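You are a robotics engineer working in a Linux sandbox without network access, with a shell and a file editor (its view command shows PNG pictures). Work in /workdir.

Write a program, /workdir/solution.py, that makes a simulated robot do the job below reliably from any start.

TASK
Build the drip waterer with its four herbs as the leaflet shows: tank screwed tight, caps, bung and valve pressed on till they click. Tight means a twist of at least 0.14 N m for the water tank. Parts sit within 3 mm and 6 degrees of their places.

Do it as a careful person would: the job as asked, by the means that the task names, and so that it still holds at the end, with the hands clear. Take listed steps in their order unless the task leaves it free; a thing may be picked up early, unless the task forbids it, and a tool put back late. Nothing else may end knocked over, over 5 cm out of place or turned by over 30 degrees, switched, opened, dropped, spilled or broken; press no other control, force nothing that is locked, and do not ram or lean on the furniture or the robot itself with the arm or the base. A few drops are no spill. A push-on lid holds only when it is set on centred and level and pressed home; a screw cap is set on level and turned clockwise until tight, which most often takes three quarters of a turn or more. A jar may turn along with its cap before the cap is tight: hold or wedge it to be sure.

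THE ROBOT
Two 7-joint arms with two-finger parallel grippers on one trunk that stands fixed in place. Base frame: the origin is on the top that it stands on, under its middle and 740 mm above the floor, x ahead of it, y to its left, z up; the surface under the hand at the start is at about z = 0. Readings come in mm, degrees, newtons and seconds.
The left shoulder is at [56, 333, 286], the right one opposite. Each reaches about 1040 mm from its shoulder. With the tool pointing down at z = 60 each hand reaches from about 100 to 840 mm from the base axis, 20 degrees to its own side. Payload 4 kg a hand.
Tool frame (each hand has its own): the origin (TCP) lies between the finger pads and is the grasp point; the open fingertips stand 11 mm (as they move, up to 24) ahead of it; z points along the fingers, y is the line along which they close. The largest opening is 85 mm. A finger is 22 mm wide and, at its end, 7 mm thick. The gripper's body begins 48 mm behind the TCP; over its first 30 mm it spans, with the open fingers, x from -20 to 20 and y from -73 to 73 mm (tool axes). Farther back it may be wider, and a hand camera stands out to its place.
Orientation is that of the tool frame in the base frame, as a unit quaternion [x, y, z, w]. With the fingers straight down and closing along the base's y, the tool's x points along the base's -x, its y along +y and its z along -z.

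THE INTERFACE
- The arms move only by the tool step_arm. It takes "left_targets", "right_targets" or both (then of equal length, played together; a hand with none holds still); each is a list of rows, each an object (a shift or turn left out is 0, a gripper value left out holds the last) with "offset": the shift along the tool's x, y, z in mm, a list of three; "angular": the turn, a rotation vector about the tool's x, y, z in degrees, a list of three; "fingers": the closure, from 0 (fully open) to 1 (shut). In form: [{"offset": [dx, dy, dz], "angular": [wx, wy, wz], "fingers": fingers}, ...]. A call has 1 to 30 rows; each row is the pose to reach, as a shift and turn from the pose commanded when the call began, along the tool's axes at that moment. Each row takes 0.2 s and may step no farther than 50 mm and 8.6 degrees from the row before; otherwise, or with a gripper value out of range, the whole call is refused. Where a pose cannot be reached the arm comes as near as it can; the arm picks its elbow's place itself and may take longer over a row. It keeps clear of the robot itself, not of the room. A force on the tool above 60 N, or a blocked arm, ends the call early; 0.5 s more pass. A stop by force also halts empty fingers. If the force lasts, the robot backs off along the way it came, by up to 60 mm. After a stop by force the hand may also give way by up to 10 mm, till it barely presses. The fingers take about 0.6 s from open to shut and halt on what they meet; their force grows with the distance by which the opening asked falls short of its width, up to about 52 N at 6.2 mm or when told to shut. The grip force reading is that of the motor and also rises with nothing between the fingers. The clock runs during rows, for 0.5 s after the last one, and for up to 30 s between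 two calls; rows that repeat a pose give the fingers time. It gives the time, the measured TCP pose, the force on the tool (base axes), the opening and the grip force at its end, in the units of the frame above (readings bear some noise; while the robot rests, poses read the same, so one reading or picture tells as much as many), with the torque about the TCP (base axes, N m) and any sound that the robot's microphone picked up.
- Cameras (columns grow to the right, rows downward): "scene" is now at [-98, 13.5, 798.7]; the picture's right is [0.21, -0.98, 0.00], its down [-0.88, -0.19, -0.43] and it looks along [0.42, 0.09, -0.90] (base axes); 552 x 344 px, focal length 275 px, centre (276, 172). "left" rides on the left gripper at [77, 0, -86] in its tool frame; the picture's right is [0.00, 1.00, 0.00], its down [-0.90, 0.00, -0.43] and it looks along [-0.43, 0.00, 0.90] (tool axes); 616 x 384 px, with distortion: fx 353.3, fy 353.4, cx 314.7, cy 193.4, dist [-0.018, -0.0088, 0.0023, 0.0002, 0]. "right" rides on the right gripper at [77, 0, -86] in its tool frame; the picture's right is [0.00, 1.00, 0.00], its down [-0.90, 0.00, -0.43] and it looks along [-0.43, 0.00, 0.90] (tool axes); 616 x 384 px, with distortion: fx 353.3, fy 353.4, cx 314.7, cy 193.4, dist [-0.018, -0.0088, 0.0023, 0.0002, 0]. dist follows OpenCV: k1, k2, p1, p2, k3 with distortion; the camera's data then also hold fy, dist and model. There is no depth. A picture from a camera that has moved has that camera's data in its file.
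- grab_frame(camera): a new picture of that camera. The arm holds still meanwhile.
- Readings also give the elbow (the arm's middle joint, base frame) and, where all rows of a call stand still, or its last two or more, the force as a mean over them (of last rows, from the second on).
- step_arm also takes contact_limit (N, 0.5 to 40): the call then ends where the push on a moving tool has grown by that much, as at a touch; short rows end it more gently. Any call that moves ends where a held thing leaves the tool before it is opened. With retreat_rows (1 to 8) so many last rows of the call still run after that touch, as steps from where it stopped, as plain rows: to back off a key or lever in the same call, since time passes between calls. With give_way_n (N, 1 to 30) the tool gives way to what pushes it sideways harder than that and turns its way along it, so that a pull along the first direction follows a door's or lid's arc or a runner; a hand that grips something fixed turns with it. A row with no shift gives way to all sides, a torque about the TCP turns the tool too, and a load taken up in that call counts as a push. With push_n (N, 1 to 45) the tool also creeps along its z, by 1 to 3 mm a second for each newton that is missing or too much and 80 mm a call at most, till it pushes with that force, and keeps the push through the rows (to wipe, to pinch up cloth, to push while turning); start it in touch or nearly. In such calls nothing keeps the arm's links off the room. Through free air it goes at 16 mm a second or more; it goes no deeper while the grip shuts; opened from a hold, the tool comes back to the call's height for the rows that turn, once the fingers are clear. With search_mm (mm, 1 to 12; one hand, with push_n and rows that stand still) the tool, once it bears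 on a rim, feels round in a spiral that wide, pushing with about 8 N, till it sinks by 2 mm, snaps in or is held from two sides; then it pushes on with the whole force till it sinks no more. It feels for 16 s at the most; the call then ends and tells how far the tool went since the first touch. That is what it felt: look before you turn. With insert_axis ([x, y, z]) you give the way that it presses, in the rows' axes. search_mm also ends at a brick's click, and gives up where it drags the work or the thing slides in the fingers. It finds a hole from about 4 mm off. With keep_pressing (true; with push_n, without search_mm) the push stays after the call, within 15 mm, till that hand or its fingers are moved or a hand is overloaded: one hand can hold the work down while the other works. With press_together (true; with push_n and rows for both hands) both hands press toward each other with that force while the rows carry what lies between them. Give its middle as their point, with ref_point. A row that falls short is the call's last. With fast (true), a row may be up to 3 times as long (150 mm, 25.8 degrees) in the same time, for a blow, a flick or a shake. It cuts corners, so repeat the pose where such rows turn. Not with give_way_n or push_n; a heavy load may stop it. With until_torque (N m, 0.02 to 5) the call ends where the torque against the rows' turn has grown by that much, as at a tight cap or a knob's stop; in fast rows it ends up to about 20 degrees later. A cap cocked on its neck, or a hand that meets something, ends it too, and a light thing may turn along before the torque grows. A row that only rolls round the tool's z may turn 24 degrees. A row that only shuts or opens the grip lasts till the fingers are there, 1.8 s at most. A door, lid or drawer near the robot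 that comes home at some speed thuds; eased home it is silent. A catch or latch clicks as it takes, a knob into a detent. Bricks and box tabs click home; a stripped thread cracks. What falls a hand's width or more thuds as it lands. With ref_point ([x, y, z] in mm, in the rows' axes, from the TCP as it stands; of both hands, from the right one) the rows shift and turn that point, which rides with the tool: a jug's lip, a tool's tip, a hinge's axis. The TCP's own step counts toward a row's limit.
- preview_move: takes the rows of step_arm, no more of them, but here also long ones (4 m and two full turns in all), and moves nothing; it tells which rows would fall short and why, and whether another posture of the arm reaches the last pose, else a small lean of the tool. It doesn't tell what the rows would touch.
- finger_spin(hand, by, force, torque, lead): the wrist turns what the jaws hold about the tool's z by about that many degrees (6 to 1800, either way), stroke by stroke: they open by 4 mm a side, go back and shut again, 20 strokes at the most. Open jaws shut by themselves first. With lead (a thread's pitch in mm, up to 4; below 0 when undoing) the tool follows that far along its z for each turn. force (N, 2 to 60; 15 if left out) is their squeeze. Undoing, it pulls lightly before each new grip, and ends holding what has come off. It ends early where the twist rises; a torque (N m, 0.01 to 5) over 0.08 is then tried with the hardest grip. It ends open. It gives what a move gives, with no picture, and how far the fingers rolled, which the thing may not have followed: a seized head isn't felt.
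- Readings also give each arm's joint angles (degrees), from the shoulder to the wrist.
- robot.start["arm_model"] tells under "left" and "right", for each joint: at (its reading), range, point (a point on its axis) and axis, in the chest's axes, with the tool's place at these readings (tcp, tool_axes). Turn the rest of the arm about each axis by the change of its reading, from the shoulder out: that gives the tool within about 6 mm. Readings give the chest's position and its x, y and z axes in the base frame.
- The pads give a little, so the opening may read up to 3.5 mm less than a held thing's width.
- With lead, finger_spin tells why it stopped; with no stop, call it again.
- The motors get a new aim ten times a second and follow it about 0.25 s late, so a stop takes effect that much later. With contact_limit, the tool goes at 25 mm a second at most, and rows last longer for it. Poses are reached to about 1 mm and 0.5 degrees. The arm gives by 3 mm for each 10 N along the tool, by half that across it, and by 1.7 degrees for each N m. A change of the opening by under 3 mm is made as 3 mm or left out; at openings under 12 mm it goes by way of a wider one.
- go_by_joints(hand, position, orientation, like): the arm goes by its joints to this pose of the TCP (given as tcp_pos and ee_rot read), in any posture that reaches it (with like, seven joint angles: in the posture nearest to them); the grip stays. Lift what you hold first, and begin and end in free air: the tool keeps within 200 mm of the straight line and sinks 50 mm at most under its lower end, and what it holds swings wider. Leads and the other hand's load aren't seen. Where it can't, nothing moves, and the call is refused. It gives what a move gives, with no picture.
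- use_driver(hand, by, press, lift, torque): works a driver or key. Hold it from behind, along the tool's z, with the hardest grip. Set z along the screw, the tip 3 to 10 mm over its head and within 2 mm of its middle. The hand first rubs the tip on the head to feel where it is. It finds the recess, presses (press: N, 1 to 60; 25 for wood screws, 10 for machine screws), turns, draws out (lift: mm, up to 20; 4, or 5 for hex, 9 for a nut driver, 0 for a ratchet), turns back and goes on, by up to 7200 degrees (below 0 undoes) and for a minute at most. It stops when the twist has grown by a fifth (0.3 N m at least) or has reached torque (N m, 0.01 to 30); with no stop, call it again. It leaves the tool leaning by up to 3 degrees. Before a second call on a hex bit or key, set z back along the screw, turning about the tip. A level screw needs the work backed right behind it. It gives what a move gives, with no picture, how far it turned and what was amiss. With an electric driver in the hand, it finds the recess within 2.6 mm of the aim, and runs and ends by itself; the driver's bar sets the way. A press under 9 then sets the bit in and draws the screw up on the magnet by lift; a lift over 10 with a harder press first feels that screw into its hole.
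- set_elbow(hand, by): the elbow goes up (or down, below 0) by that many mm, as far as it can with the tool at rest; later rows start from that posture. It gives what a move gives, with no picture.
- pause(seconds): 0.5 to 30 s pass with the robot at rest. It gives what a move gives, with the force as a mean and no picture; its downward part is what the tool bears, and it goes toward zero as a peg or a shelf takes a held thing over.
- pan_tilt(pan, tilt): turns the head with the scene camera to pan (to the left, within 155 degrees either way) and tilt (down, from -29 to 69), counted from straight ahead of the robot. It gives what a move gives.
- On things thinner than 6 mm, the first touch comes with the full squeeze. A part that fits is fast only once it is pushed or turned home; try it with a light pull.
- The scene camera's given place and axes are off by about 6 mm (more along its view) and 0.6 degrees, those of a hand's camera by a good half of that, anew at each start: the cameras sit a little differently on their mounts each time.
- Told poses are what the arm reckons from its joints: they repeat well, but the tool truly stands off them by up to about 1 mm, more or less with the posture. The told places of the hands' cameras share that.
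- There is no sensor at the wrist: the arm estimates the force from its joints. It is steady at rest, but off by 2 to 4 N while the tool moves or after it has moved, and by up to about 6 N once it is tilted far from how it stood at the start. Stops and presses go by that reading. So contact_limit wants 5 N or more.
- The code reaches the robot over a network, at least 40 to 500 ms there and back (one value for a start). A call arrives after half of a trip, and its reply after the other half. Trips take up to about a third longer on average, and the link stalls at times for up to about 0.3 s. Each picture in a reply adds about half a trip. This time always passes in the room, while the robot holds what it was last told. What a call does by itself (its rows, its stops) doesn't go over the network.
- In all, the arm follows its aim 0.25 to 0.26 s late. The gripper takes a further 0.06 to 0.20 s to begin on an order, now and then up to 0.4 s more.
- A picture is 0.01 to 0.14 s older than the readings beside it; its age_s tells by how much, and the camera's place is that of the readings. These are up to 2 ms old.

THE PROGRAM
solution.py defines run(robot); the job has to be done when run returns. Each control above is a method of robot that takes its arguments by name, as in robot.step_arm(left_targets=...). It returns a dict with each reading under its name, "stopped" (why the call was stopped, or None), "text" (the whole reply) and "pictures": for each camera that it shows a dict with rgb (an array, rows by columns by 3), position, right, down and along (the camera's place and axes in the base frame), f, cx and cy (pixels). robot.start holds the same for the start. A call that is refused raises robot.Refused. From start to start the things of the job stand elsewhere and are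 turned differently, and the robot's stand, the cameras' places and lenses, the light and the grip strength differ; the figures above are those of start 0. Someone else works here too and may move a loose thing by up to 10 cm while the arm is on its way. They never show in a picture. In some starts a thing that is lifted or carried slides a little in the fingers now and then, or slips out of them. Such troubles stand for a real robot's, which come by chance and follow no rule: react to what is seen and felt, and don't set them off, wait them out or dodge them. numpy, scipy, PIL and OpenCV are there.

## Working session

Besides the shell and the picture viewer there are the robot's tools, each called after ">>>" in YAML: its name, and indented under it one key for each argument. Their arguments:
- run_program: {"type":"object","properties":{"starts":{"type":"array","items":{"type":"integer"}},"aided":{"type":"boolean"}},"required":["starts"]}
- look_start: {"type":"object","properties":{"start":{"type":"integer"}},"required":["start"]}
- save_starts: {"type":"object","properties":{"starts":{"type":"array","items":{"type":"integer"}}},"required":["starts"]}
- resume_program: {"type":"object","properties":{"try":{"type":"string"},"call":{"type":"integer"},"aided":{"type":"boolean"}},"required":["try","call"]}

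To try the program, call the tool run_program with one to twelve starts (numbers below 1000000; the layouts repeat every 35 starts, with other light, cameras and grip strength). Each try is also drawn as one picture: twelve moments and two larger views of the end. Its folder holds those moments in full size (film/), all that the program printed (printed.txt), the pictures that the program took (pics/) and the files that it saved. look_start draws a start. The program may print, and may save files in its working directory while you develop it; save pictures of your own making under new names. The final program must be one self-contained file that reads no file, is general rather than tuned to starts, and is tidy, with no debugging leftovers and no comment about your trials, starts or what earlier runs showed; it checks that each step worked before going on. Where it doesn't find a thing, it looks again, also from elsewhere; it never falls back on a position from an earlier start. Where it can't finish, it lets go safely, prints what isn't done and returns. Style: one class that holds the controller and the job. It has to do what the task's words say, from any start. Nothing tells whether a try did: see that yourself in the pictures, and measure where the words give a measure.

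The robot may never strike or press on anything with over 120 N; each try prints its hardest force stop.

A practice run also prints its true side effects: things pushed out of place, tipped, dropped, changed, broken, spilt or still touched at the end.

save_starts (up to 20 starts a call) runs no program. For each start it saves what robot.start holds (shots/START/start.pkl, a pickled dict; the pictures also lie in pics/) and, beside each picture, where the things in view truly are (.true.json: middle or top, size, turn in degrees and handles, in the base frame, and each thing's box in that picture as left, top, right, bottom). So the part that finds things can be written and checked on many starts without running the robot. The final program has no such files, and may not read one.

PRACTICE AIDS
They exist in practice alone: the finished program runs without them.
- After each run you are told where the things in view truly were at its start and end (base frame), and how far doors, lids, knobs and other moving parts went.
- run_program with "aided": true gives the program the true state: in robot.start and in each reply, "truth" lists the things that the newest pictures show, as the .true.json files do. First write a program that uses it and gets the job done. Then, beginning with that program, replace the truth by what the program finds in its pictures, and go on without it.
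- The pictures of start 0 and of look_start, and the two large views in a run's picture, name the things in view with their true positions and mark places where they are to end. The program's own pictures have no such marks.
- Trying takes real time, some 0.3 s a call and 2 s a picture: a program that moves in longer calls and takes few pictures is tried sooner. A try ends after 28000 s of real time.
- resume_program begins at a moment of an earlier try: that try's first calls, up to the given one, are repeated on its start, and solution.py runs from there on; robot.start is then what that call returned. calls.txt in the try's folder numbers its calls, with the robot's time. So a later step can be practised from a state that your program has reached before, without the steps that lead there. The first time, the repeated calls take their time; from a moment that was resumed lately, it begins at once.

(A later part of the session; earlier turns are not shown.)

```bash
cd /workdir && cat src/e_look.py src/f_find.py; cat dev2.py; cat lg.sh; cat build.py
```

```text
    # ---------------------------------------------------------------------- looking

    def one(self, kind):
        found = [thing for thing in self.things if thing.kind == kind]
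        return min(found, key=lambda thing: thing.state == "loose", default=None)

    def add(self, kind, pose, state):
        self.things.append(Record(kind=kind, pose=pose, state=state, parent=None, range=1000.0, quality=1.0,
                                  looks=[], misses=dict.fromkeys(HANDS, 0)))
        return self.things[-1]

    def forget(self, *gone):
        self.things = [thing for thing in self.things if not any(thing is each for each in gone)]

    def picture(self, arm=None):
        """A new picture from a hand's camera, or else from the head's."""
        name = arm.hand if arm else "scene"
        shot = self.robot.grab_frame(camera=name)["pictures"][name]
        camera = shift(*shot["position"])
        camera[:3, :3] = Rotation.from_matrix(np.c_[shot["right"], shot["down"], shot["along"]]).as_matrix()
        rgb = cv2.GaussianBlur(shot["rgb"].astype(np.float32), (0, 0), 0.6)
        view = Record(arm=arm, camera=camera, rgb=rgb, logs=np.log(rgb + 8),
                      focal=np.array([shot["f"], shot.get("fy", shot["f"])]), centre=np.array([shot["cx"], shot["cy"]]),
                      distortion=np.array(shot.get("dist", np.zeros(5)), float))
        if arm:
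            self.calibrate(view)
        return view

    def calibrate(self, view):
        """Corrects a hand camera's place by where the open fingers show in its pictures."""
        arm, tool = view.arm, self.tool(view.arm)
        if arm.mount is None:
            arm.mount = inverse(tool) @ view.camera
        if arm.trust < 0.93 and self.opening(arm) > 84.5:
            fit = align(view, gather([(np.eye(4), MAST[0])]), "open hand", tool, [3, 3, 3, 0, 0, 0.3], tool, reach=7)
            if fit.support > max(0.6, arm.trust):
                arm.mount, arm.trust = inverse(fit.pose) @ view.camera, fit.support
        view.camera = tool @ arm.mount

    def find_bench(self):
        """Finds the bench's far right corner, where the wood ends against the walls."""
        pitch, depth = 5, 800
        xs, ys = np.arange(-450, 1100, pitch), np.arange(-1500, 600, pitch)
        close = (np.abs(xs - 200) < 250)[:, None] & (np.abs(ys) < 420)
        wood = np.zeros((len(xs), len(ys)))
        pan = self.readings["head pan, tilt"][0]
        for aim in (pan - 35, pan):
            self.command("pan_tilt", pan=aim, tilt=62)
            view = self.picture()
            shown = from_above(view, open_pixels(view, self.solids(seeing=True)).astype(np.float32), xs, ys, 0) > 0.9
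            warmth = from_above(view, view.logs[..., 0] - view.logs[..., 1], xs, ys, 0)
            usual = np.percentile(warmth[shown & close], 60) if (shown & close).any() else 0.3
            wood += shown * np.clip(warmth - usual + 0.055, -0.04, 0.04)
        total = np.cumsum(np.cumsum(wood[:, ::-1], 1)[:, ::-1], 0)
        inside = total[depth // pitch:] - total[:-depth // pitch]
        row, column = np.unravel_index(np.argmax(inside), inside.shape)
        self.add("bench", shift(xs[row] + depth, ys[column]), "fixed")

    def viewpoints(self, arm, target, distances, avoid, now):
        """Postures in which the arm's camera shows the target well."""
        cameras = np.array([shift(*target) @ turn(z=bearing) @ turn(y=lean) @ shift(z=distance) @ turn(z=yaw - bearing)
                            @ turn(x=172) for distance in distances for lean in (0, 20, 38)
                            for bearing in (range(0, 360, 60) if lean else [0]) for yaw in range(0, 360, 45)])
        tools, rays = cameras @ inverse(CAMERA), cameras[:, :3, 3] - target
        blocking = self.solids(arm, self.of_state("unseen") + [self.one("base")], now=now)
        sight = gaps(target + np.linspace(0.2, 1, 14)[:, None] * rays[:, None], np.zeros(14), blocking).min(1)
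        keep = (tools[:, 2, 2] < -0.5) & (tools[:, 0, 3] > -40) & (sight > min(8, sight.max() - 1))
        tools, rays, hand = tools[keep], rays[keep], self.hand_balls(85)
        found = self.options(arm, tools, tools, (hand, hand), self.solids(arm, now=now), near=15)
        if found:
            extra = angle(rays, UP) / 8 + np.maximum(0, 150 - tools[:, 2, 3]) / 2
            for tool in avoid:
                extra += np.maximum(0, 100 - angle(tools[:, :3, 1], tool[:3, 1])) / 4
            found.cost += extra[found.index] + self.duration(self.joints(arm), found.joints)[0]
        return found

    def look_at(self, target, distances, arm=None, avoid=()):
        """Takes a picture of a point with the arm that does it best, not from the tool poses to avoid."""
        target = np.array(target, float)
        arms = [arm]
        if arm is None:
            costs = [(self.viewpoints(each, target, distances, avoid, False), each) for each in self.arms.values()]
            costs = [(found.cost.min() + self.handover(each), each) for found, each in costs if found]
            arms = [each for _, each in sorted(costs, key=lambda pair: pair[0])]
        for each in arms:
            self.engage(each)
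            found = self.viewpoints(each, target, distances, avoid, True)
            if found and self.travel(each, found) is not None:
                return self.picture(each)
        return None

    def sweep(self, cells, centre, distances, radius=190):
        """Yields pictures until every cell of the bench top has been in one, or can't be seen."""
        while len(cells):
            crowd = (cdist(cells, cells) < radius).sum(1)
            target = cells[np.argmax(crowd - np.linalg.norm(cells - centre, axis=1) / 12)]
            view = self.look_at(target, distances)
            done = np.linalg.norm(cells - target, axis=1) < 45
            if view:
                eye, solids = view.camera[:3, 3], self.solids(view.arm, self.of_state("loose"), seeing=True)
                done |= (framed(view, project(view, cells), 30) & ~hidden(eye, cells + 20 * UP, solids, pad=12)
                         & (angle(eye - cells, UP) < 45))
                yield view
            cells = cells[~done]

    def of_state(self, *states):
        return [thing for thing in self.things if thing.state in states]

    def bay_cells(self, pitch=40):
        """Points all over the free bench top between the right wall and the neighbouring kit."""
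        cells = grid(*(np.arange(low + pitch / 2, high, pitch) for low, high in BAY.T), [0.0])
        cells = apply(self.one("bench").pose, cells)
        solids = self.solids(without=self.of_state("unseen", "loose"), now=False)
        return cells[gaps(cells[:, None] + 22 * UP, np.zeros(1), solids).min(1) > 15]

    # ---------------------------------------------------------------------- finding

    def update(self, thing, pose):
        """Gives a thing a new pose; what sits on it goes along."""
        for child in self.things:
            if child.parent is thing:
                self.update(child, pose @ inverse(thing.pose) @ child.pose)
        thing.pose = pose

    def fit(self, view, thing, spread, frame=None, reach=3.0):
        return align(view, self.solids(view.arm, [thing], seeing=True), thing.kind, thing.pose, spread, frame, reach)

    def colours(self, view, past):
        """The evidence in a picture, where it shows this kit's bay past the given things."""
        solids = self.solids(view.arm, past, seeing=True)
        return evidence(view, open_pixels(view, solids, self.one("bench").pose))

    def find_fixture(self, kind, guess, distances, slack, swivel, past):
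        """Finds a large thing within slack mm and swivel degrees of a guessed pose, looking past known things."""
        best, tools = None, []
        for _ in range(3):
            view = self.look_at(guess[:3, 3], distances, avoid=tools)
            if view:
                tools.append(self.tool(view.arm))
                maps, pose = self.colours(view, past), guess
                for room, turns in ((slack, range(-swivel, swivel + 1, 3)), (15, np.arange(-2, 2.1, 0.5))):
                    found = match(view, maps, kind, [pose @ turn(z=by) for by in turns], room, size=160)
                    pose = found.pose
                found.view = view
                best = found if best is None or found.quality > best.quality else best
                if found.quality > 0.5 and found.shown > 0.8:
                    break
        if best is None or best.quality < 0.25:
            raise RuntimeError(f"the {kind} wasn't found")
        return best

    def find_base(self, centre):
        """Sweeps the bench outward from a point till the base shows, and gives its pose but for quarter turns."""
        for view in self.sweep(self.bay_cells(), centre, (520, 600)):
            maps = self.colours(view, self.of_state("loose"))
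            for place in blobs(view, maps, "base", "plate")[:2]:
                found = recognise(view, maps, "base", *place[:2], 70)
                if found.shown > 0.7 and found.quality > 0.5:
                    return found.pose
        raise RuntimeError("the base wasn't found")

    def measure_base(self):
        """Measures the base from close by, and tells its sides apart by the drain hole."""
        base, tools, holes = self.one("base"), [], np.zeros(4)
        for _ in range(4):
            view = self.look_at(base.pose[:3, 3] + 25 * UP, (280, 340), avoid=tools)
            if view:
                tools.append(self.tool(view.arm))
                fit = self.fit(view, base, [8, 8, 0, 0, 0, 3], reach=12)
                if fit.support > 0.45:
                    base.pose, solids = fit.pose, self.solids(view.arm, [base], seeing=True)
                    turns = [base.pose @ turn(z=by) for by in (0, 90, 180, 270)]
                    holes += [hollow(view, solids, pose @ DRAIN @ shift(z=28.5), 5.9) for pose in turns]
                    if np.diff(np.sort(holes))[-1] > 0.25:
                        base.pose = turns[np.argmax(holes)]
                        return
        raise RuntimeError("the base's drain wasn't found")

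    def find_rack(self, guess):
        """Finds the rack, and with it the post that stands in it."""
        found = self.find_fixture("rack", guess, (400, 480), 110, 9, [self.one("rack")])
        rack = self.one("rack") or self.add("rack", found.pose, "fixed")
        self.update(rack, found.pose)
        if not self.one("post"):
            self.add("post", rack.pose @ POST_IN_RACK, "loose").parent = rack
        self.update(rack, self.fit(found.view, rack, [3, 3, 0, 0, 0, 1], reach=4).pose)

    def strays(self):
        """The known parts that lie on the bench."""
        return [thing for thing in self.of_state("loose") if not thing.parent]

    def remember(self, view, thing):
        thing.looks = [(view, self.solids(view.arm, [thing], seeing=True))] + [
            look for look in thing.looks if look[0] is not view][:2]

    def spot(self, view, sure=None):
        """Brings the list of loose parts, but for a sure one, up to date with a picture; the better view counts."""
        known = [thing for thing in self.strays() if thing is not sure]
        maps, eye = self.colours(view, known), view.camera[:3, 3]
        known = [thing for thing in known if framed(view, project(view, middle(thing.kind, thing.pose)[None]), 0)[0]]
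        for thing in known:
            seen = match(view, maps, thing.kind, [thing.pose], 0)
            thing.shown = seen.shown
            if 2.5 * seen.quality > seen.shown < 0.7:  # the bit that shows mustn't be taken for something else
                erase(view, maps, thing.kind, thing.pose)
        for found in sightings(view, maps, [(thing.kind, middle(thing.kind, thing.pose)) for thing in known]):
            body = gather([(found.pose, piece) for piece in SHAPES[found.kind].pieces])
            there = [thing for thing in self.strays()
                     if gaps(middle(thing.kind, thing.pose)[None, None], np.zeros(1), body).min() < 8]
            distance = np.linalg.norm(middle(found.kind, found.pose) - eye) / found.shown ** 3
            for thing in there:
                thing.shown = 0
            if all(distance / found.quality < 1.2 * old.range / old.quality and old is not sure for old in there):
                same = next((thing for thing in there if thing.kind == found.kind), None)
                same = same or self.add(found.kind, found.pose, "loose")
                same.pose, same.range, same.quality = same_turn(same, found.pose), distance, found.quality
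                self.forget(*(thing for thing in there if thing is not same))
                self.remember(view, same)
        self.forget(*(thing for thing in known if thing.shown > 0.8
                      and np.linalg.norm(thing.pose[:3, 3] - eye) < max(330, 0.9 * thing.range)
                      and self.fit(view, thing, [2, 2, 0, 0, 0, 3], reach=3).support < 0.7))

    def loose(self, kind):
        return [thing for thing in self.of_state("loose") if thing.kind == kind]

    def search(self, kind, centre):
        """Sweeps the bench outward from a point till a part of this kind shows."""
        for thing in self.strays():
            thing.range = 1000.0
        for distances in ((400, 480), (330, 380)):
            for view in self.sweep(self.bay_cells(), centre, distances):
                self.spot(view)
                if self.loose(kind):
                    return
        raise RuntimeError(f"no {kind} was found")

    def survey(self):
        """Finds the bench, what stands on it and all parts, keeping above whatever isn't seen yet."""
        self.find_bench()
        bench = self.one("bench")
        tall, low = (self.add(kind, bench.pose, "unseen") for kind in ("tall things", "low things"))
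        for arm in self.arms.values():
            self.glide(arm, shift(z=max(0, 370 - self.tool(arm)[2, 3])) @ self.tool(arm), opening=85)
        leaflet = self.find_fixture("leaflet", bench.pose @ LEAFLET_ON_BENCH, (540, 620), 110, 9, []).pose
        self.add("leaflet", leaflet, "fixed")
        self.forget(tall)
        self.find_rack(bench.pose @ RACK_ON_BENCH)
        low.pose = shift(z=-80) @ bench.pose
        self.add("base", self.find_base(leaflet[:3, 3] - [240, 30, 0]), "fixed")
        self.measure_base()
        for view in self.sweep(self.bay_cells(), self.one("base").pose[:3, 3], (430, 520)):
            self.spot(view)
        self.forget(low)

    def confirm(self, view, thing):
        """Measures a loose part from close by; tells whether it is still there."""
        if thing.parent:
            fit = self.fit(view, thing, [1.5, 1.5, 0, 0, 0, 0.3], reach=4)
            if fit.support > SEEN:
                thing.pose = fit.pose
            elif thing.parent.kind == "rack":
                self.find_rack(thing.parent.pose)
            else:
                self.forget(thing)
            return fit.support > SEEN
        self.remember(view, thing)
        maps = self.colours(view, self.strays())
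        fit = settle(thing.looks, maps, thing.kind, thing.pose)
        if fit.support > 0.75 and thing.kind != "tank":  # a tank's long sides fit anywhere along them
            thing.pose, thing.range = same_turn(thing, fit.pose), np.linalg.norm((fit.pose - view.camera)[:3, 3])
            self.spot(view, thing)
            return True
        self.spot(view)
        if any(thing is each for each in self.things):
            fit = settle(thing.looks, maps, thing.kind, thing.pose)
            if fit.support > 0.4:
                thing.pose = same_turn(thing, fit.pose)
                return True
            self.forget(thing)
        return False

    def inspect(self, thing):
        """Goes to a part and measures it anew; tells whether it is still there."""
        view = self.look_at(middle(thing.kind, thing.pose), (240, 300))
        return not view or self.confirm(view, thing)
"""dev harness: logs estimates against truth, saves states for resuming"""
from main import *
import main, pickle, os, sys, time, traceback
from rec import Rec
np.set_printoptions(precision=1,suppress=True,linewidth=220)
NAMES={'waterer base':'base','square post':'post','pipe cross':'cross','potted herb':'herb','dripper':'dripper','tank strainer':'strainer','tank lid':'lid','dripper cap':'cap','water tank':'tank','drain bung':'bung','air valve':'valve'}
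def truth_list(r):
    T=r.get('truth') or []
    return T['things'] if isinstance(T,dict) else T
class Dev(Builder):
    truth={}
    def picture(s,arm=None):
        v=Builder.picture(s,arm); s.truth={'truth':s.robot.last.get('truth')}; v.n=s.robot.n; return v
    def true(s,kind,near):
        T=[t for t in truth_list(s.truth) if NAMES.get(t['name'])==kind]
        return min(T,key=lambda t:np.linalg.norm(np.array(t['centre'])-near)) if T else None
    def fit(s,view,thing,spread,frame=None,reach=3.0):
        f=Builder.fit(s,view,thing,spread,frame,reach); who=sys._getframe(1).f_code.co_name
        c=middle(thing.kind,f.pose); t=s.true(thing.kind,c)
        pickle.dump(Record(n=view.n,who=who,kind=thing.kind,state=thing.state,pose=thing.pose,spread=spread,frame=frame,reach=reach,fit=f,solids=s.solids(view.arm,[thing],seeing=True),camera=view.camera,hand=view.arm.hand,tool=s.tool(view.arm),opening=s.opening(view.arm),true=t),FF); FF.flush()
        if who!='fit_held' or spread[0]<1: print(f'  [{view.n}] {who} {thing.kind} sup {f.support:.2f} n {f.count} ch',f.change,'at',c,'err',t and (c-t['centre']),t and (t['yaw'],t['tilt']))
        return f
    def measure_held(s,view):
        g=s.held.grip; r=Builder.measure_held(s,view); th=s.held.thing; c=middle(th.kind,th.pose); t=s.true(th.kind,c)
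        print(f'  [{view.n}] held {th.kind}','SLID' if r else 'slide',untwist(s.held.grip@inverse(g)),'err',t and (c-t['centre']),t and t['tilt']); return r
    def note(s,text):
        r=s.readings; h=(s.held.arm.hand if s.held else s.lasthand); print('   ',text,'| t',r['time_s'],h,r[h+'_tcp_pos'],'F',r[h+'_wrist_force'],'M',r[h+'_moment'],'o',r[h+'_opening'])
    def pick(s,arm,thing,goal,seated):
        s.lastkind=thing.kind; print('  pick',arm.hand,thing.kind,middle(thing.kind,thing.pose),'seated' if seated else ('to',goal[:3,3],goal[:3,2])); r=Builder.pick(s,arm,thing,goal,seated)
        print('   picked',r,'o',s.opening(arm),'tilt %.0f'%angle(s.tool(arm)[:3,2],-UP)); return r
    def find_bench(b):
        Builder.find_bench(b); b.command('pan_tilt',pan=0,tilt=-29); b.robot.grab_frame(camera='scene')
    def search(b,kind,centre):
        b.searches=getattr(b,'searches',0)+1; print('  search',kind,centre)
        try: Builder.search(b,kind,centre)
        except RuntimeError as e: raise KeyError(str(e))
    def survey(b):
        Builder.survey(b); print('things',[(t.kind,round(float(t.quality),2)) for t in b.things if t.quality<0.6],len(b.things),'bench',b.one('bench').pose[:2,3]-b.one('post').pose[:2,3])
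    def shove(s,arm,t,st,way): print(f'  nudge {t.kind} {arm.hand} {middle(t.kind,t.pose)[:2].round()} by {way[:2].round()} tool {st[:3,2].round(1)}'); return Builder.shove(s,arm,t,st,way)
    def engage(s,arm):
        s.lasthand=arm.hand; return Builder.engage(s,arm)
    def install(s,step):
        n=next(k for k,x in enumerate(STEPS) if x is step)
        print('==',n,step.kind,'call',s.robot.n,'t',s.readings['time_s'],'cpu %.0f'%time.process_time())
        if not os.path.exists(f'state{n}.pkl'):
            d={k:v for k,v in vars(s).items() if k not in('robot','truth')}; d['readings']={k:v for k,v in s.readings.items() if k!='pictures'}
            keep=[t.looks for t in s.things]
            for t in s.things: t.looks=[]
            pickle.dump((d,s.robot.n),open(f'state{n}.pkl','wb'))
            for t,l in zip(s.things,keep): t.looks=l
        s.reached=n; return Builder.install(s,step)
    def find_dropped(s):
        kind=s.lastkind; print('  DROP',kind,'tool',s.tool(s.fumbled)[:3,3],'call',s.robot.n,'dt %.1f'%(s.readings['time_s']-s.lifted)); at=s.tool(s.fumbled)[:3,3]*[1,1,0]
        Builder.find_dropped(s); t=s.true(kind,at); print('  DROP lies',t and (t['centre'],t['tilt']),'base',s.one('base').pose[:2,3]); s.drops=getattr(s,'drops',[])+[(kind,t and (t['centre'][2],t['tilt']))]
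    def set_fingers(s,arm,opening):
        r=Builder.set_fingers(s,arm,opening)
        if sys._getframe(1).f_code.co_name=='pick': s.lifted=s.readings['time_s']
        return r
    def verdict(b):
        p=b.one('base').pose[:3,3]; b.command('pan_tilt',pan=float(np.degrees(np.arctan2(p[1],p[0]+120))),tilt=55); T=truth_list(b.robot.grab_frame(camera='scene'))
        b.command('pan_tilt',pan=0,tilt=-29); [b.robot.grab_frame(camera=c) for c in ('scene','left','right')]
        base=[t for t in T if NAMES.get(t['name'])=='base']
        if not base: return 'no truth'
        B=shift(*base[0]['centre'][:2])@turn(z=base[0]['yaw']); Z=dict(bung=31,herb=58,post=91,cross=169,dripper=168,cap=189,tank=228,strainer=276,lid=299,valve=317); bad=[]; worst=0
        for t in T:
            k=NAMES.get(t['name'])
            if k in Z:
                c=apply(inverse(B),np.array([t['centre']]))[0]; r=np.abs(c[:2])-58*(k in('herb','dripper','cap')) if k!='bung' else np.array([np.linalg.norm(c[:2])-78,0])
                e=np.linalg.norm(np.r_[r,c[2]-Z[k]]); worst=max(worst,e)
                if e>2.9 or t['tilt']>4: bad.append((k,np.r_[r,c[2]-Z[k]].round(1).tolist(),t['tilt']))
                if k=='cross': bad.append(('turn',round((t['yaw']-base[0]['yaw']+45)%90-45)))
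        return f'{len(T)} worst {worst:.1f} {bad}'
def run(robot,resume=None,last=99):
    global FF
    FF=open('fits.pkl','wb'); out=sys.stdout; sys.stdout=open('log.txt','w',buffering=1); ok=False; b=Dev.__new__(Dev); b.reached=-1; err=''
    try:
        if resume:
            d,n=pickle.load(open(f'/workdir/runs/{resume[0]}/state{resume[1]}.pkl','rb')); b.amiss=[]; b.fumbled=None; vars(b).update(d); [vars(t).setdefault('looks',[]) for t in b.things]; b.robot=Rec(robot); b.robot.n=b.robot.n0=n; first=resume[1]
            pickle.dump(n,open('first_call.pkl','wb'))
        else:
            b.__init__(Rec(robot)); first=0
        ok=b.work(STEPS[first:last]); err=b.verdict() if ok else ''
    except Exception as e:
        traceback.print_exc(file=sys.stdout); err=repr(e)[:200]
    sys.stdout=out; print('ok' if ok else 'FAILED',b.reached,err,getattr(b,'drops',''))
#!/bin/bash
# lg.sh run from to
awk -v a="$2" -v b="$3" '/^== /{n=$2} n>=a&&n<=b' runs/$1/log.txt | grep -v "the force on the tool changed by as much" | sed -E 's/ M \[[^]]*\]//; s/  +/ /g; s/\[ /[/g' | cut -c1-${4:-150}
import glob
open('/workdir/main.py','w').write(''.join(open(f).read() for f in sorted(glob.glob('/workdir/src/*.py'))))
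```

```bash
cd /workdir && python3 build.py && cat solution.py && rm -rf runs/0[0-2]*/pics runs/03[0-3]*/pics && du -sh runs
```

```text
import sys; sys.path.insert(0,'/workdir')
from dev2 import run
3.4G	runs
```

>>> run_program:
  starts: [41,44,37,10,13,15,18,20,21,22]
  aided: true

```text
start 41: the program ran to its end; ended at 1210 s after 568 calls; force stops 0; side effects: none; picture: runs/035_start41/film.png
truly, at the start (base frame, mm): waterer base middle [274.0, -312.0, 22.0], turned 0.0 degrees; square post middle [462.0, -655.0, 79.0], turned -90.0 degrees; pipe cross middle [197.0, -88.0, 21.0], turned 88.0 degrees; potted herb middle [168.0, -490.0, 42.0], turned -36.0 degrees; dripper middle [170.0, -695.0, 6.0], turned 106.0 degrees; potted herb middle [185.0, -600.0, 42.0], turned -90.0 degrees; dripper middle [81.0, -470.0, 6.0], turned -85.0 degrees; potted herb middle [45.0, -670.0, 42.0], turned 132.0 degrees; dripper middle [332.0, -550.0, 6.0], turned -116.0 degrees; potted herb middle [295.0, -662.0, 42.0], turned 49.0 degrees; dripper middle [378.0, -813.0, 6.0], turned 20.0 degrees; tank strainer middle [516.0, -70.0, 16.0], turned -37.0 degrees; tank lid middle [438.0, -248.0, 15.0], turned -148.0 degrees; dripper cap middle [327.0, -795.0, 10.0], turned -52.0 degrees; dripper cap middle [274.0, -475.0, 10.0], turned -165.0 degrees; dripper cap middle [243.0, -546.0, 10.0], turned -62.0 degrees
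truly, at the end (base frame, mm): 
ok 18 14 worst 1.7 [('turn', 0)]

start 44: the program ran to its end; ended at 1322 s after 660 calls; force stops 0; side effects: none; picture: runs/035_start44/film.png
truly, at the start (base frame, mm): waterer base middle [215.0, 59.0, 22.0], turned -176.0 degrees; square post middle [462.0, -255.0, 79.0], turned -90.0 degrees; pipe cross middle [210.0, 369.0, 21.0], turned -161.0 degrees; potted herb middle [33.0, -207.0, 42.0], turned -136.0 degrees; dripper middle [233.0, -165.0, 6.0], turned 83.0 degrees; potted herb middle [591.0, -244.0, 42.0], turned -101.0 degrees; dripper middle [462.0, -62.0, 6.0], turned -169.0 degrees; potted herb middle [395.0, 0.0, 42.0], turned -164.0 degrees; dripper middle [407.0, -60.0, 6.0], turned -177.0 degrees; potted herb middle [502.0, -380.0, 42.0], turned -20.0 degrees; dripper middle [312.0, -337.0, 6.0], turned 71.0 degrees; tank strainer middle [432.0, 291.0, 16.0], turned 25.0 degrees; tank lid middle [388.0, 188.0, 15.0], turned 11.0 degrees; dripper cap middle [230.0, -222.0, 10.0], turned -80.0 degrees; dripper cap middle [333.0, -158.0, 10.0], turned -95.0 degrees; dripper cap middle [523.0, -225.0, 10.0], turned -178.0 degrees
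truly, at the end (base frame, mm): 
ok 18 15 worst 1.4 [('turn', 0)]

start 37: the program ran to its end; ended at 1464 s after 701 calls; force stops 0; side effects: none; picture: runs/035_start37/film.png
truly, at the start (base frame, mm): waterer base middle [309.0, 50.0, 22.0], turned -90.0 degrees; square post middle [462.0, -255.0, 79.0], turned -90.0 degrees; pipe cross middle [317.0, 294.0, 21.0], turned -1.0 degrees; potted herb middle [52.0, -116.0, 42.0], turned -7.0 degrees; dripper middle [446.0, 100.0, 6.0], turned 139.0 degrees; potted herb middle [104.0, 59.0, 42.0], turned -163.0 degrees; dripper middle [240.0, -286.0, 6.0], turned 160.0 degrees; potted herb middle [298.0, -108.0, 42.0], turned -82.0 degrees; potted herb middle [222.0, -205.0, 42.0], turned -166.0 degrees; dripper middle [508.0, -273.0, 6.0], turned 59.0 degrees; tank strainer middle [517.0, 329.0, 16.0], turned 4.0 degrees; tank lid middle [450.0, 203.0, 15.0], turned -87.0 degrees; dripper cap middle [323.0, -349.0, 10.0], turned 6.0 degrees; dripper cap middle [158.0, -239.0, 10.0], turned -15.0 degrees; dripper cap middle [292.0, -196.0, 10.0], turned 108.0 degrees; dripper cap middle [130.0, -123.0, 10.0], turned 54.0 degrees
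truly, at the end (base frame, mm): 
ok 18 16 worst 4.2 [('turn', -2), ('cap', [-2.9, 2.0, 0.0], 0), ('cap', [-1.9, 3.0, 0.0], 0), ('cap', [3.0, -2.9, 0.0], 0)]

start 10: the program ran to its end; ended at 1410 s after 628 calls; force stops 0; side effects: none; picture: runs/035_start10/film.png
truly, at the start (base frame, mm): waterer base middle [237.0, -423.0, 22.0], turned -98.0 degrees; square post middle [462.0, -755.0, 79.0], turned -90.0 degrees; pipe cross middle [184.0, -180.0, 21.0], turned -23.0 degrees; potted herb middle [299.0, -900.0, 42.0], turned 48.0 degrees; dripper middle [116.0, -600.0, 6.0], turned -51.0 degrees; potted herb middle [124.0, -818.0, 42.0], turned -68.0 degrees; potted herb middle [259.0, -773.0, 42.0], turned 141.0 degrees; dripper middle [47.0, -612.0, 6.0], turned -101.0 degrees; potted herb middle [552.0, -762.0, 42.0], turned 61.0 degrees; dripper middle [334.0, -777.0, 6.0], turned 123.0 degrees; tank strainer middle [469.0, -50.0, 16.0], turned 7.0 degrees; tank lid middle [425.0, -257.0, 15.0], turned 61.0 degrees; dripper cap middle [211.0, -688.0, 10.0], turned -89.0 degrees; dripper cap middle [306.0, -601.0, 10.0], turned 17.0 degrees; dripper cap middle [192.0, -838.0, 10.0], turned 110.0 degrees; dripper cap middle [362.0, -578.0, 10.0], turned 147.0 degrees
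truly, at the end (base frame, mm): 
ok 18 12 worst 2.8 [('turn', -2)]

start 13: the program ran to its end; ended at 1738 s after 872 calls; force stops 0; side effects: none; picture: runs/035_start13/film.png
truly, at the start (base frame, mm): waterer base middle [330.0, 60.0, 22.0], turned -88.0 degrees; square post middle [462.0, -255.0, 79.0], turned -90.0 degrees; pipe cross middle [241.0, 301.0, 21.0], turned 173.0 degrees; potted herb middle [548.0, -236.0, 42.0], turned -9.0 degrees; dripper middle [108.0, -16.0, 6.0], turned -5.0 degrees; potted herb middle [93.0, -113.0, 42.0], turned 92.0 degrees; dripper middle [351.0, -280.0, 6.0], turned 72.0 degrees; potted herb middle [129.0, 74.0, 42.0], turned -8.0 degrees; dripper middle [178.0, -73.0, 6.0], turned 22.0 degrees; potted herb middle [352.0, -409.0, 42.0], turned -110.0 degrees; dripper middle [247.0, -304.0, 6.0], turned 144.0 degrees; tank strainer middle [419.0, 315.0, 16.0], turned 20.0 degrees; tank lid middle [529.0, 364.0, 15.0], turned 29.0 degrees; dripper cap middle [333.0, -171.0, 10.0], turned 104.0 degrees; dripper cap middle [263.0, -90.0, 10.0], turned 104.0 degrees; dripper cap middle [420.0, -354.0, 10.0], turned -36.0 degrees
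truly, at the end (base frame, mm): 
FAILED 15 KeyError('no tank was found')

start 15: the program ran to its end; ended at 1194 s after 613 calls; force stops 0; side effects: none; picture: runs/035_start15/film.png
truly, at the start (base frame, mm): waterer base middle [309.0, 131.0, 22.0], turned -85.0 degrees; square post middle [462.0, -155.0, 79.0], turned -90.0 degrees; pipe cross middle [241.0, 340.0, 21.0], turned -173.0 degrees; potted herb middle [237.0, -184.0, 42.0], turned 24.0 degrees; dripper middle [351.0, 312.0, 6.0], turned -7.0 degrees; potted herb middle [321.0, -193.0, 42.0], turned -139.0 degrees; dripper middle [215.0, -266.0, 6.0], turned 123.0 degrees; potted herb middle [313.0, -65.0, 42.0], turned -158.0 degrees; dripper middle [463.0, -303.0, 6.0], turned 102.0 degrees; potted herb middle [36.0, -138.0, 42.0], turned 29.0 degrees; dripper middle [215.0, -117.0, 6.0], turned -116.0 degrees; tank strainer middle [469.0, 478.0, 16.0], turned -3.0 degrees; tank lid middle [432.0, 311.0, 15.0], turned -75.0 degrees; dripper cap middle [85.0, 128.0, 10.0], turned -64.0 degrees; dripper cap middle [458.0, 85.0, 10.0], turned -30.0 degrees; dripper cap middle [120.0, -41.0, 10.0], turned 136.0 degrees
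truly, at the end (base frame, mm): 
ok 18 16 worst 1.4 [('turn', -1)]

start 18: the program ran to its end; ended at 904 s after 522 calls; force stops 0; side effects: none; picture: runs/035_start18/film.png
truly, at the start (base frame, mm): waterer base middle [309.0, -350.0, 22.0], turned -90.0 degrees; square post middle [462.0, -655.0, 79.0], turned -90.0 degrees; pipe cross middle [317.0, -143.0, 21.0], turned 91.0 degrees; potted herb middle [122.0, -447.0, 42.0], turned -135.0 degrees; dripper middle [200.0, -577.0, 6.0], turned -143.0 degrees; potted herb middle [57.0, -564.0, 42.0], turned -91.0 degrees; dripper middle [464.0, -462.0, 6.0], turned 146.0 degrees; potted herb middle [326.0, -619.0, 42.0], turned 116.0 degrees; dripper middle [247.0, -770.0, 6.0], turned 122.0 degrees; potted herb middle [227.0, -642.0, 42.0], turned 97.0 degrees; dripper middle [416.0, -795.0, 6.0], turned -2.0 degrees; tank strainer middle [430.0, 51.0, 16.0], turned -84.0 degrees; tank lid middle [488.0, -45.0, 15.0], turned -146.0 degrees; dripper cap middle [86.0, -673.0, 10.0], turned 96.0 degrees; dripper cap middle [318.0, -818.0, 10.0], turned 77.0 degrees; dripper cap middle [338.0, -556.0, 10.0], turned 2.0 degrees
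truly, at the end (base frame, mm): dripper middle [416.0, -795.0, 6.0], turned -2.0 degrees; tank strainer middle [430.0, 51.0, 16.0], turned -84.0 degrees; tank lid middle [488.0, -45.0, 15.0], turned -146.0 degrees; dripper cap middle [523.0, -668.0, 10.0], turned 30.0 degrees
FAILED 4 KeyError('no herb was found') [('herb', (25.0, 81))]

start 20: the program ran to its end; ended at 261 s after 154 calls; force stops 0; side effects: none; picture: runs/035_start20/film.png
truly, at the start (base frame, mm): waterer base middle [300.0, 95.0, 22.0], turned -89.0 degrees; square post middle [462.0, -205.0, 79.0], turned -90.0 degrees; pipe cross middle [222.0, 333.0, 21.0], turned 154.0 degrees; potted herb middle [198.0, -98.0, 42.0], turned 80.0 degrees; dripper middle [152.0, 123.0, 6.0], turned 167.0 degrees; potted herb middle [109.0, -79.0, 42.0], turned -43.0 degrees; dripper middle [403.0, -369.0, 6.0], turned -12.0 degrees; potted herb middle [321.0, -344.0, 42.0], turned 136.0 degrees; dripper middle [268.0, -136.0, 6.0], turned 50.0 degrees; potted herb middle [85.0, 90.0, 42.0], turned 100.0 degrees; dripper middle [294.0, -258.0, 6.0], turned -141.0 degrees; tank strainer middle [424.0, 512.0, 16.0], turned -168.0 degrees; tank lid middle [432.0, 256.0, 15.0], turned 168.0 degrees; dripper cap middle [47.0, -198.0, 10.0], turned -113.0 degrees; dripper cap middle [541.0, -275.0, 10.0], turned -76.0 degrees; dripper cap middle [231.0, -203.0, 10.0], turned 100.0 degrees
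truly, at the end (base frame, mm): potted herb middle [109.0, -79.0, 42.0], turned -43.0 degrees; dripper middle [403.0, -369.0, 6.0], turned -12.0 degrees; potted herb middle [321.0, -344.0, 42.0], turned 136.0 degrees; dripper middle [294.0, -258.0, 6.0], turned -141.0 degrees; dripper cap middle [47.0, -198.0, 10.0], turned -113.0 degrees; dripper cap middle [231.0, -203.0, 10.0], turned 100.0 degrees; dripper cap middle [203.0, -259.0, 10.0], turned 40.0 degrees
FAILED -1

start 21: the program ran to its end; ended at 1187 s after 628 calls; force stops 0; side effects: none; picture: runs/035_start21/film.png
truly, at the start (base frame, mm): waterer base middle [309.0, 150.0, 22.0], turned -90.0 degrees; square post middle [462.0, -155.0, 79.0], turned -90.0 degrees; pipe cross middle [273.0, 398.0, 21.0], turned -81.0 degrees; potted herb middle [64.0, 91.0, 42.0], turned 43.0 degrees; dripper middle [131.0, 126.0, 6.0], turned 174.0 degrees; potted herb middle [188.0, -276.0, 42.0], turned -95.0 degrees; dripper middle [21.0, -82.0, 6.0], turned 83.0 degrees; potted herb middle [386.0, -254.0, 42.0], turned 103.0 degrees; dripper middle [464.0, 158.0, 6.0], turned 11.0 degrees; potted herb middle [300.0, -96.0, 42.0], turned -12.0 degrees; dripper middle [347.0, -27.0, 6.0], turned -60.0 degrees; tank strainer middle [312.0, 551.0, 16.0], turned 35.0 degrees; tank lid middle [516.0, 443.0, 15.0], turned 137.0 degrees; dripper cap middle [229.0, -136.0, 10.0], turned 9.0 degrees; dripper cap middle [170.0, -25.0, 10.0], turned -49.0 degrees; dripper cap middle [469.0, 78.0, 10.0], turned -97.0 degrees
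truly, at the end (base frame, mm): 
ok 18 15 worst 2.8 [('turn', -2)]

start 22: the program ran to its end; ended at 283 s after 164 calls; force stops 0; side effects: drip bung is still touched; picture: runs/035_start22/film.png
truly, at the start (base frame, mm): waterer base middle [313.0, -339.0, 22.0], turned -83.0 degrees; square post middle [462.0, -655.0, 79.0], turned -90.0 degrees; pipe cross middle [166.0, -53.0, 21.0], turned 151.0 degrees; potted herb middle [40.0, -603.0, 42.0], turned -49.0 degrees; dripper middle [584.0, -646.0, 6.0], turned -175.0 degrees; potted herb middle [290.0, -545.0, 42.0], turned 171.0 degrees; dripper middle [423.0, -763.0, 6.0], turned -175.0 degrees; potted herb middle [178.0, -681.0, 42.0], turned 87.0 degrees; dripper middle [344.0, -790.0, 6.0], turned 125.0 degrees; potted herb middle [337.0, -659.0, 42.0], turned 3.0 degrees; dripper middle [110.0, -489.0, 6.0], turned -43.0 degrees; tank strainer middle [322.0, -86.0, 16.0], turned 91.0 degrees; tank lid middle [466.0, 30.0, 15.0], turned 172.0 degrees; dripper cap middle [110.0, -556.0, 10.0], turned 172.0 degrees; dripper cap middle [405.0, -491.0, 10.0], turned 3.0 degrees; dripper cap middle [273.0, -715.0, 10.0], turned -163.0 degrees
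truly, at the end (base frame, mm): waterer base middle [282.0, -341.0, 22.0], turned -83.0 degrees; square post middle [462.0, -655.0, 79.0], turned -90.0 degrees; pipe cross middle [166.0, -53.0, 21.0], turned 151.0 degrees; dripper middle [584.0, -646.0, 6.0], turned -175.0 degrees; potted herb middle [290.0, -545.0, 42.0], turned 171.0 degrees; dripper middle [423.0, -763.0, 6.0], turned -175.0 degrees; potted herb middle [178.0, -681.0, 42.0], turned 87.0 degrees; potted herb middle [337.0, -659.0, 42.0], turned 3.0 degrees; dripper middle [110.0, -489.0, 6.0], turned -43.0 degrees; tank strainer middle [322.0, -86.0, 16.0], turned 91.0 degrees; tank lid middle [466.0, 30.0, 15.0], turned 172.0 degrees; dripper cap middle [110.0, -556.0, 10.0], turned 172.0 degrees; dripper cap middle [137.0, -389.0, 10.0], turned -105.0 degrees; dripper cap middle [405.0, -491.0, 10.0], turned 3.0 degrees; dripper cap middle [273.0, -715.0, 10.0], turned -163.0 degrees; water tank middle [346.0, 11.0, 50.0], turned -127.0 degrees
FAILED 0
```

```bash
cd /workdir; for s in 20 22; do echo "--- $s"; cat runs/035_start$s/log.txt | sed -E 's/ M \[[^]]*\]//; s/  +/ /g; s/\[ /[/g' | cut -c1-200 | tail -50; done
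```

```text
--- 20
 [20] find_rack rack sup 0.84 n 32 ch [1.1 -0.7 0. 0. 0. 0.5] at [433.1 -157.2 15.5] err None None
 [27] measure_base base sup 1.00 n 752 ch [-4.1 4.7 0. 0. 0. 1. ] at [298.5 94.2 22. ] err [-1.5 -0.8 0. ] (-89.0, 0)
 [153] the right forearm leant on something, up to 57 N
 [153] hardest press of base, trunk or arm so far: 56 N
 [153] stops so far: 1
 [153] stopped (right hand): the arm was blocked (forearm on something outside); the commanded pose is now the measured one
Stopped, as a move fell short: stopped (right hand): the arm was blocked (forearm on something outside); the commanded pose is now the measured one. Not fitted: bung, herb, herb, herb, herb, post, cro
 [154] the right forearm leant on something, up to 66 N
 [154] hardest press of base, trunk or arm so far: 66 N
 [154] stops so far: 2
 [154] stopped (right hand): the arm was blocked (forearm on something outside); the commanded pose is now the measured one
The hands aren't put away, as a move fell short: stopped (right hand): the arm was blocked (forearm on something outside); the commanded pose is now the measured one.
--- 22
 [26] find_rack rack sup 0.89 n 27 ch [0.6 -0.9 0. 0. 0. 0.3] at [433.8 -605.5 15.5] err None None
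 [33] measure_base base sup 0.99 n 667 ch [-2. -1.3 0. 0. 0. 0.9] at [312.6 -338.9 22. ] err [-0.4 0.1 0. ] (-83.0, 0)
things [('tank', 0.58), ('cap', 0.49)] 24 bench [279.5 -277.6]
== 0 bung call 111 t 184.9 cpu 33
 pick right bung [527.3 -721.3 12.5] seated
 picked True o 23.5 tilt 15
 [126] fit_held bung sup 0.98 n 91 ch [-0.4 0. -0.1 -0. 0.5 0. ] at [235. -347.8 60.6] err [0. 0.2 -0.4] (-157.0, 1)
 [126] held bung slide [-0.5 0. -0.1 -0. 0.5 0. ] err [0. 0.2 -0.4] 1
 [126] locate base sup 0.92 n 694 ch [0.3 1. -0.7 0. 0. -0. ] at [312.9 -337.8 21.3] err [-0.1 1.2 -0.7] (-83.0, 0)
 [128] stopped in row 5 (right hand): the force on the tool changed by as much as was asked; the commanded pose now lies on the row's line, as far along as the tool got
 left 6.7 | t 217.5 right [233.3, -347.0, 64.1] F [0.8, -1.1, 0.4] o 23.5
 pushed, left 6.3 | t 219.4 right [233.3, -347.0, 63.7] F [-0.7, -1.2, 11.7] o 23.5
 pressed 20 | t 223.1 right [233.4, -347.2, 62.7] F [-1.5, -1.4, 21.3] o 23.5
 pressed 27 | t 225.0 right [233.2, -346.8, 61.4] F [-2.6, -1.4, 27.7] o 23.5
 pressed 34 | t 226.8 right [233.2, -346.8, 61.4] F [-3.2, -1.6, 33.8] o 23.5
 eased | t 228.7 right [233.2, -346.8, 61.3] F [-0.1, -1.2, 6.0] o 23.5
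 [137] sits bung sup 0.88 n 104 ch [-0. -0.5 3.7 -0.6 0.5 0. ] at [235.5 -347.7 34.7] err [-0.5 0.3 -0.3] (-156.0, 0)
 [139] stopped in row 5 (right hand): the force on the tool changed by as much as was asked; the commanded pose now lies on the row's line, as far along as the tool got
 pressed 25 | t 239.1 right [232.6, -346.9, 72.9] F [0.1, -0.2, 24.1] o 0.0
 pressed 35 | t 241.0 right [234.6, -346.7, 72.1] F [3.0, 0.1, 34.9] o 0.0
 pressed 45 | t 242.9 right [234.8, -346.3, 71.7] F [2.9, 0.3, 44.0] o 0.0
 pressed 45 | t 244.8 right [234.8, -346.4, 71.6] F [3.2, 0.5, 44.3] o 0.0
 eased | t 246.6 right [232.3, -347.0, 72.6] F [2.0, -0.5, 8.2] o 0.0
Trying again, as the bung isn't fast in its seat.
== 0 bung call 146 t 248.5 cpu 38
 pick right bung [235.5 -347.2 31. ] seated
 [149] confirm bung sup 0.96 n 71 ch [0. 0.1 0. 0. 0. -0. ] at [235.5 -347.1 31. ] err [-0.5 0.9 -3. ] (-156.0, 5)
 picked True o 23.5 tilt 15
 [155] fit_held bung sup 0.93 n 89 ch [-1.5 -0.1 -0.6 -0. -1.2 0. ] at [233.9 -346.2 61.6] err [-2.1 0.8 -2.4] (-156.0, 5)
 [155] held bung slide [-1.2 -0.1 -0.6 -0. -1.2 0. ] err [-2.1 0.8 -2.4] 5
 [155] locate base sup 0.15 n 702 ch [-2.2 0.3 0.3 0. 0. 0. ] at [310.8 -337.5 22.3] err [28.8 3.5 0.3] (-83.0, 0)
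 [162] find_again base sup 0.99 n 492 ch [0.1 0.1 0. 0. 0. 0.2] at [282.2 -341.3 22. ] err [0.2 -0.3 0. ] (-83.0, 0)
 [164] find_again base sup 1.00 n 537 ch [0.5 0.2 0. 0. 0. -0.1] at [282.7 -341.2 22. ] err [0.7 -0.2 0. ] (-83.0, 0)
Trying again, as the bung finds no seat.
== 0 bung call 164 t 282.8 cpu 45
Trying again, as there is no place to put the bung down.
== 0 bung call 164 t 282.8 cpu 46
Trying again, as there is no place to put the bung down.
== 0 bung call 164 t 282.8 cpu 46
Trying again, as there is no place to put the bung down.
== 0 bung call 164 t 282.8 cpu 47
Trying again, as there is no place to put the bung down.
== 0 bung call 164 t 282.8 cpu 47
Trying again, as there is no place to put the bung down.
== 0 bung call 164 t 282.8 cpu 48
Trying again, as there is no place to put the bung down.
Stopped, as the bung couldn't be fitted. Not fitted: bung, herb, herb, herb, herb, post, cross, dripper, dripper, dripper, dripper, cap, cap, cap, cap, tank, strainer, lid, valve.
The hands aren't put away, as there is no place to put the bung down.
```

```bash
cd /workdir && ./lg.sh 035_start13 15 15 170 | head -60; grep -c Trying runs/035_*/log.txt; grep -h -E "Trying|SLID|DROP" runs/035_*/log.txt | cut -c1-150
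```

```text
== 15 tank call 480 t 919.0 cpu 110
 nudge tank right [289. 434.] by [59. -8.] tool [-0.4 0.4 -0.8]
 [492] <genexpr> strainer sup 0.89 n 159 ch [-0.3 0. 0. 0. 0. -0. ] at [419.6 314.7 15.5] err [0.6 -0.3 -0.5] (20.0, 0)
 nudge tank right [311. 452.] by [55. -23.] tool [-0. 0.6 -0.8]
 [502] <genexpr> strainer sup 0.88 n 157 ch [-0. -0. 0. 0. 0. 0.2] at [419.9 314.6 15.5] err [0.9 -0.4 -0.5] (20.0, 0)
 nudge tank right [356. 451.] by [-55. -23.] tool [-0. 0.6 -0.8]
 [511] <genexpr> strainer sup 0.90 n 166 ch [-0.1 0.1 0. 0. 0. 0.1] at [419.8 314.7 15.5] err [0.8 -0.3 -0.5] (20.0, 0)
 nudge tank right [315. 452.] by [55. -23.] tool [0. 0.3 -0.9]
 nudge tank right [354. 452.] by [-55. -23.] tool [-0. 0.6 -0.8]
 [530] <genexpr> strainer sup 0.92 n 166 ch [-0.4 -0.1 0. 0. 0. -0.4] at [419.5 314.6 15.5] err [0.5 -0.4 -0.5] (20.0, 0)
 nudge tank right [314. 455.] by [55. -23.] tool [-0. 0.6 -0.8]
 [540] <genexpr> strainer sup 0.92 n 155 ch [-0.4 0.2 0. 0. 0. -0.5] at [419.5 314.9 15.5] err [0.5 -0.1 -0.5] (20.0, 0)
 [542] <genexpr> strainer sup 0.81 n 166 ch [-1.4 0.5 0. 0. 0. 0.4] at [418.5 315.1 15.5] err [-0.5 0.1 -0.5] (20.0, 0)
 nudge tank right [358. 461.] by [-55. -23.] tool [-0. 0.6 -0.8]
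 [551] <genexpr> strainer sup 0.89 n 165 ch [-0.3 -0.1 0. 0. 0. -0. ] at [419.5 314.5 15.5] err [0.5 -0.5 -0.5] (20.0, 0)
 nudge tank right [317. 461.] by [55. -23.] tool [0. 0.6 -0.8]
Trying again, as no tank could be picked up.
== 15 tank call 564 t 1169.5 cpu 191
 nudge tank right [356. 465.] by [-55. -23.] tool [-0. 0.6 -0.8]
 [574] <genexpr> strainer sup 0.92 n 163 ch [-2. 1.9 0. 0. 0. -0.4] at [417.9 316.5 15.5] err [-1.1 1.5 -0.5] (20.0, 0)
 nudge tank right [315. 464.] by [55. -23.] tool [0. 0.6 -0.8]
 nudge tank right [355. 467.] by [55. -23.] tool [-0. 0.6 -0.8]
 [596] <genexpr> tank sup 0.24 n 112 ch [2.2 3.8 0. 0. 0. 1.1] at [401.4 451.8 29.5] err [2.4 -14.2 0.5] (-84.0, 90)
 [596] <genexpr> strainer sup 0.84 n 129 ch [-0.7 0.8 0. 0. 0. 0.4] at [419.2 315.4 15.5] err [0.2 0.4 -0.5] (20.0, 0)
 search tank [304.8 463.7 0. ]
Traceback (most recent call last):
 File "/workdir/dev2.py", line 35, in search
 try: Builder.search(b,kind,centre)
 ~~~~~~~~~~~~~~^^^^^^^^^^^^^^^
 File "/workdir/main.py", line 1227, in search
 raise RuntimeError(f"no {kind} was found")
RuntimeError: no tank was found

During handling of the above exception, another exception occurred:

Traceback (most recent call last):
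 File "/workdir/dev2.py", line 82, in run
 ok=b.work(STEPS[first:last]); err=b.verdict() if ok else ''
 File "/workdir/main.py", line 1759, in work
 self.achieve(steps[0])
 ~~~~~~~~~~~~^^^^^^^^^^
 File "/workdir/main.py", line 1740, in achieve
 return self.install(step)
 ~~~~~~~~~~~~^^^^^^
 File "/workdir/dev2.py", line 51, in install
 s.reached=n; return Builder.install(s,step)
 ~~~~~~~~~~~~~~~^^^^^^^^
 File "/workdir/main.py", line 1671, in install
 self.fetch(step.kind, goal)
 ~~~~~~~~~~^^^^^^^^^^^^^^^^^
 File "/workdir/main.py", line 1551, in fetch
 self.search(kind, centre * [1, 1, 0])
 ~~~~~~~~~~~^^^^^^^^^^^^^^^^^^^^^^^^^^
 File "/workdir/dev2.py", line 36, in search
 except RuntimeError as e: raise KeyError(str(e))
 ^^^^^^^^^^^^^^^^^^^^^^
KeyError: 'no tank was found'
runs/035_start10/log.txt:3
runs/035_start13/log.txt:2
runs/035_start15/log.txt:0
runs/035_start18/log.txt:1
runs/035_start20/log.txt:0
runs/035_start21/log.txt:0
runs/035_start22/log.txt:8
runs/035_start37/log.txt:1
runs/035_start41/log.txt:0
runs/035_start44/log.txt:1
Trying again, as a move fell short: None.
  [306] held dripper SLID [-0.7  0.4  0.3 -0.2  0.8  0.2] err [-0.8 -0.3 -0.9] 1
Trying again, as the dripper has slid.
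  [586] held valve SLID [ 0.4  0.4  0.7 -0.  -3.8  0. ] err [ 1.8  1.1 -0.2] 1
Trying again, as the valve has slid.
Trying again, as a move fell short: None.
Trying again, as no tank could be picked up.
  [188] held herb SLID [-0.6 -0.1 -0.2  0.   1.9  0. ] err [-0.1  0.2  0. ] 0
  [225] held herb SLID [-0.1  0.1  0.3  0.   1.5 -0. ] err [ 0.2 -0.7  0.1] 0
Trying again, as the herb slipped out of the fingers.
  DROP herb tool [  67.4 -570.   128.9] call 239 dt 1.8
  DROP lies ([102.0, -544.0, 25.0], 81) base [ 309.4 -350.1]
  [504] held tank SLID [ 1.4 -0.  -0.8 -0.1 -1.5  0.1] err [ 0.9 -1.   0.9] 0
Trying again, as the bung isn't fast in its seat.
Trying again, as the bung finds no seat.
Trying again, as there is no place to put the bung down.
Trying again, as there is no place to put the bung down.
Trying again, as there is no place to put the bung down.
Trying again, as there is no place to put the bung down.
Trying again, as there is no place to put the bung down.
Trying again, as there is no place to put the bung down.
  [270] held herb SLID [-0.4  0.  -0.9  0.   2.6 -0. ] err [0.1 0.8 0.7] 0
  [385] held dripper SLID [-0.1  0.2  2.4 -0.2 -2.1  0.5] err [-2.  -2.1 -0.8] 2
Trying again, as the dripper has slid.
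  [597] held valve SLID [ 0.6 -0.   1.2  0.  -4.8  0. ] err [-1.8 -2.7 -0.2] 0
Trying again, as the valve has slid.
  [623] held valve SLID [-0.2 -0.3  2.1  0.  -3.7 -0. ] err [-3.  -2.8  0.6] 1
```

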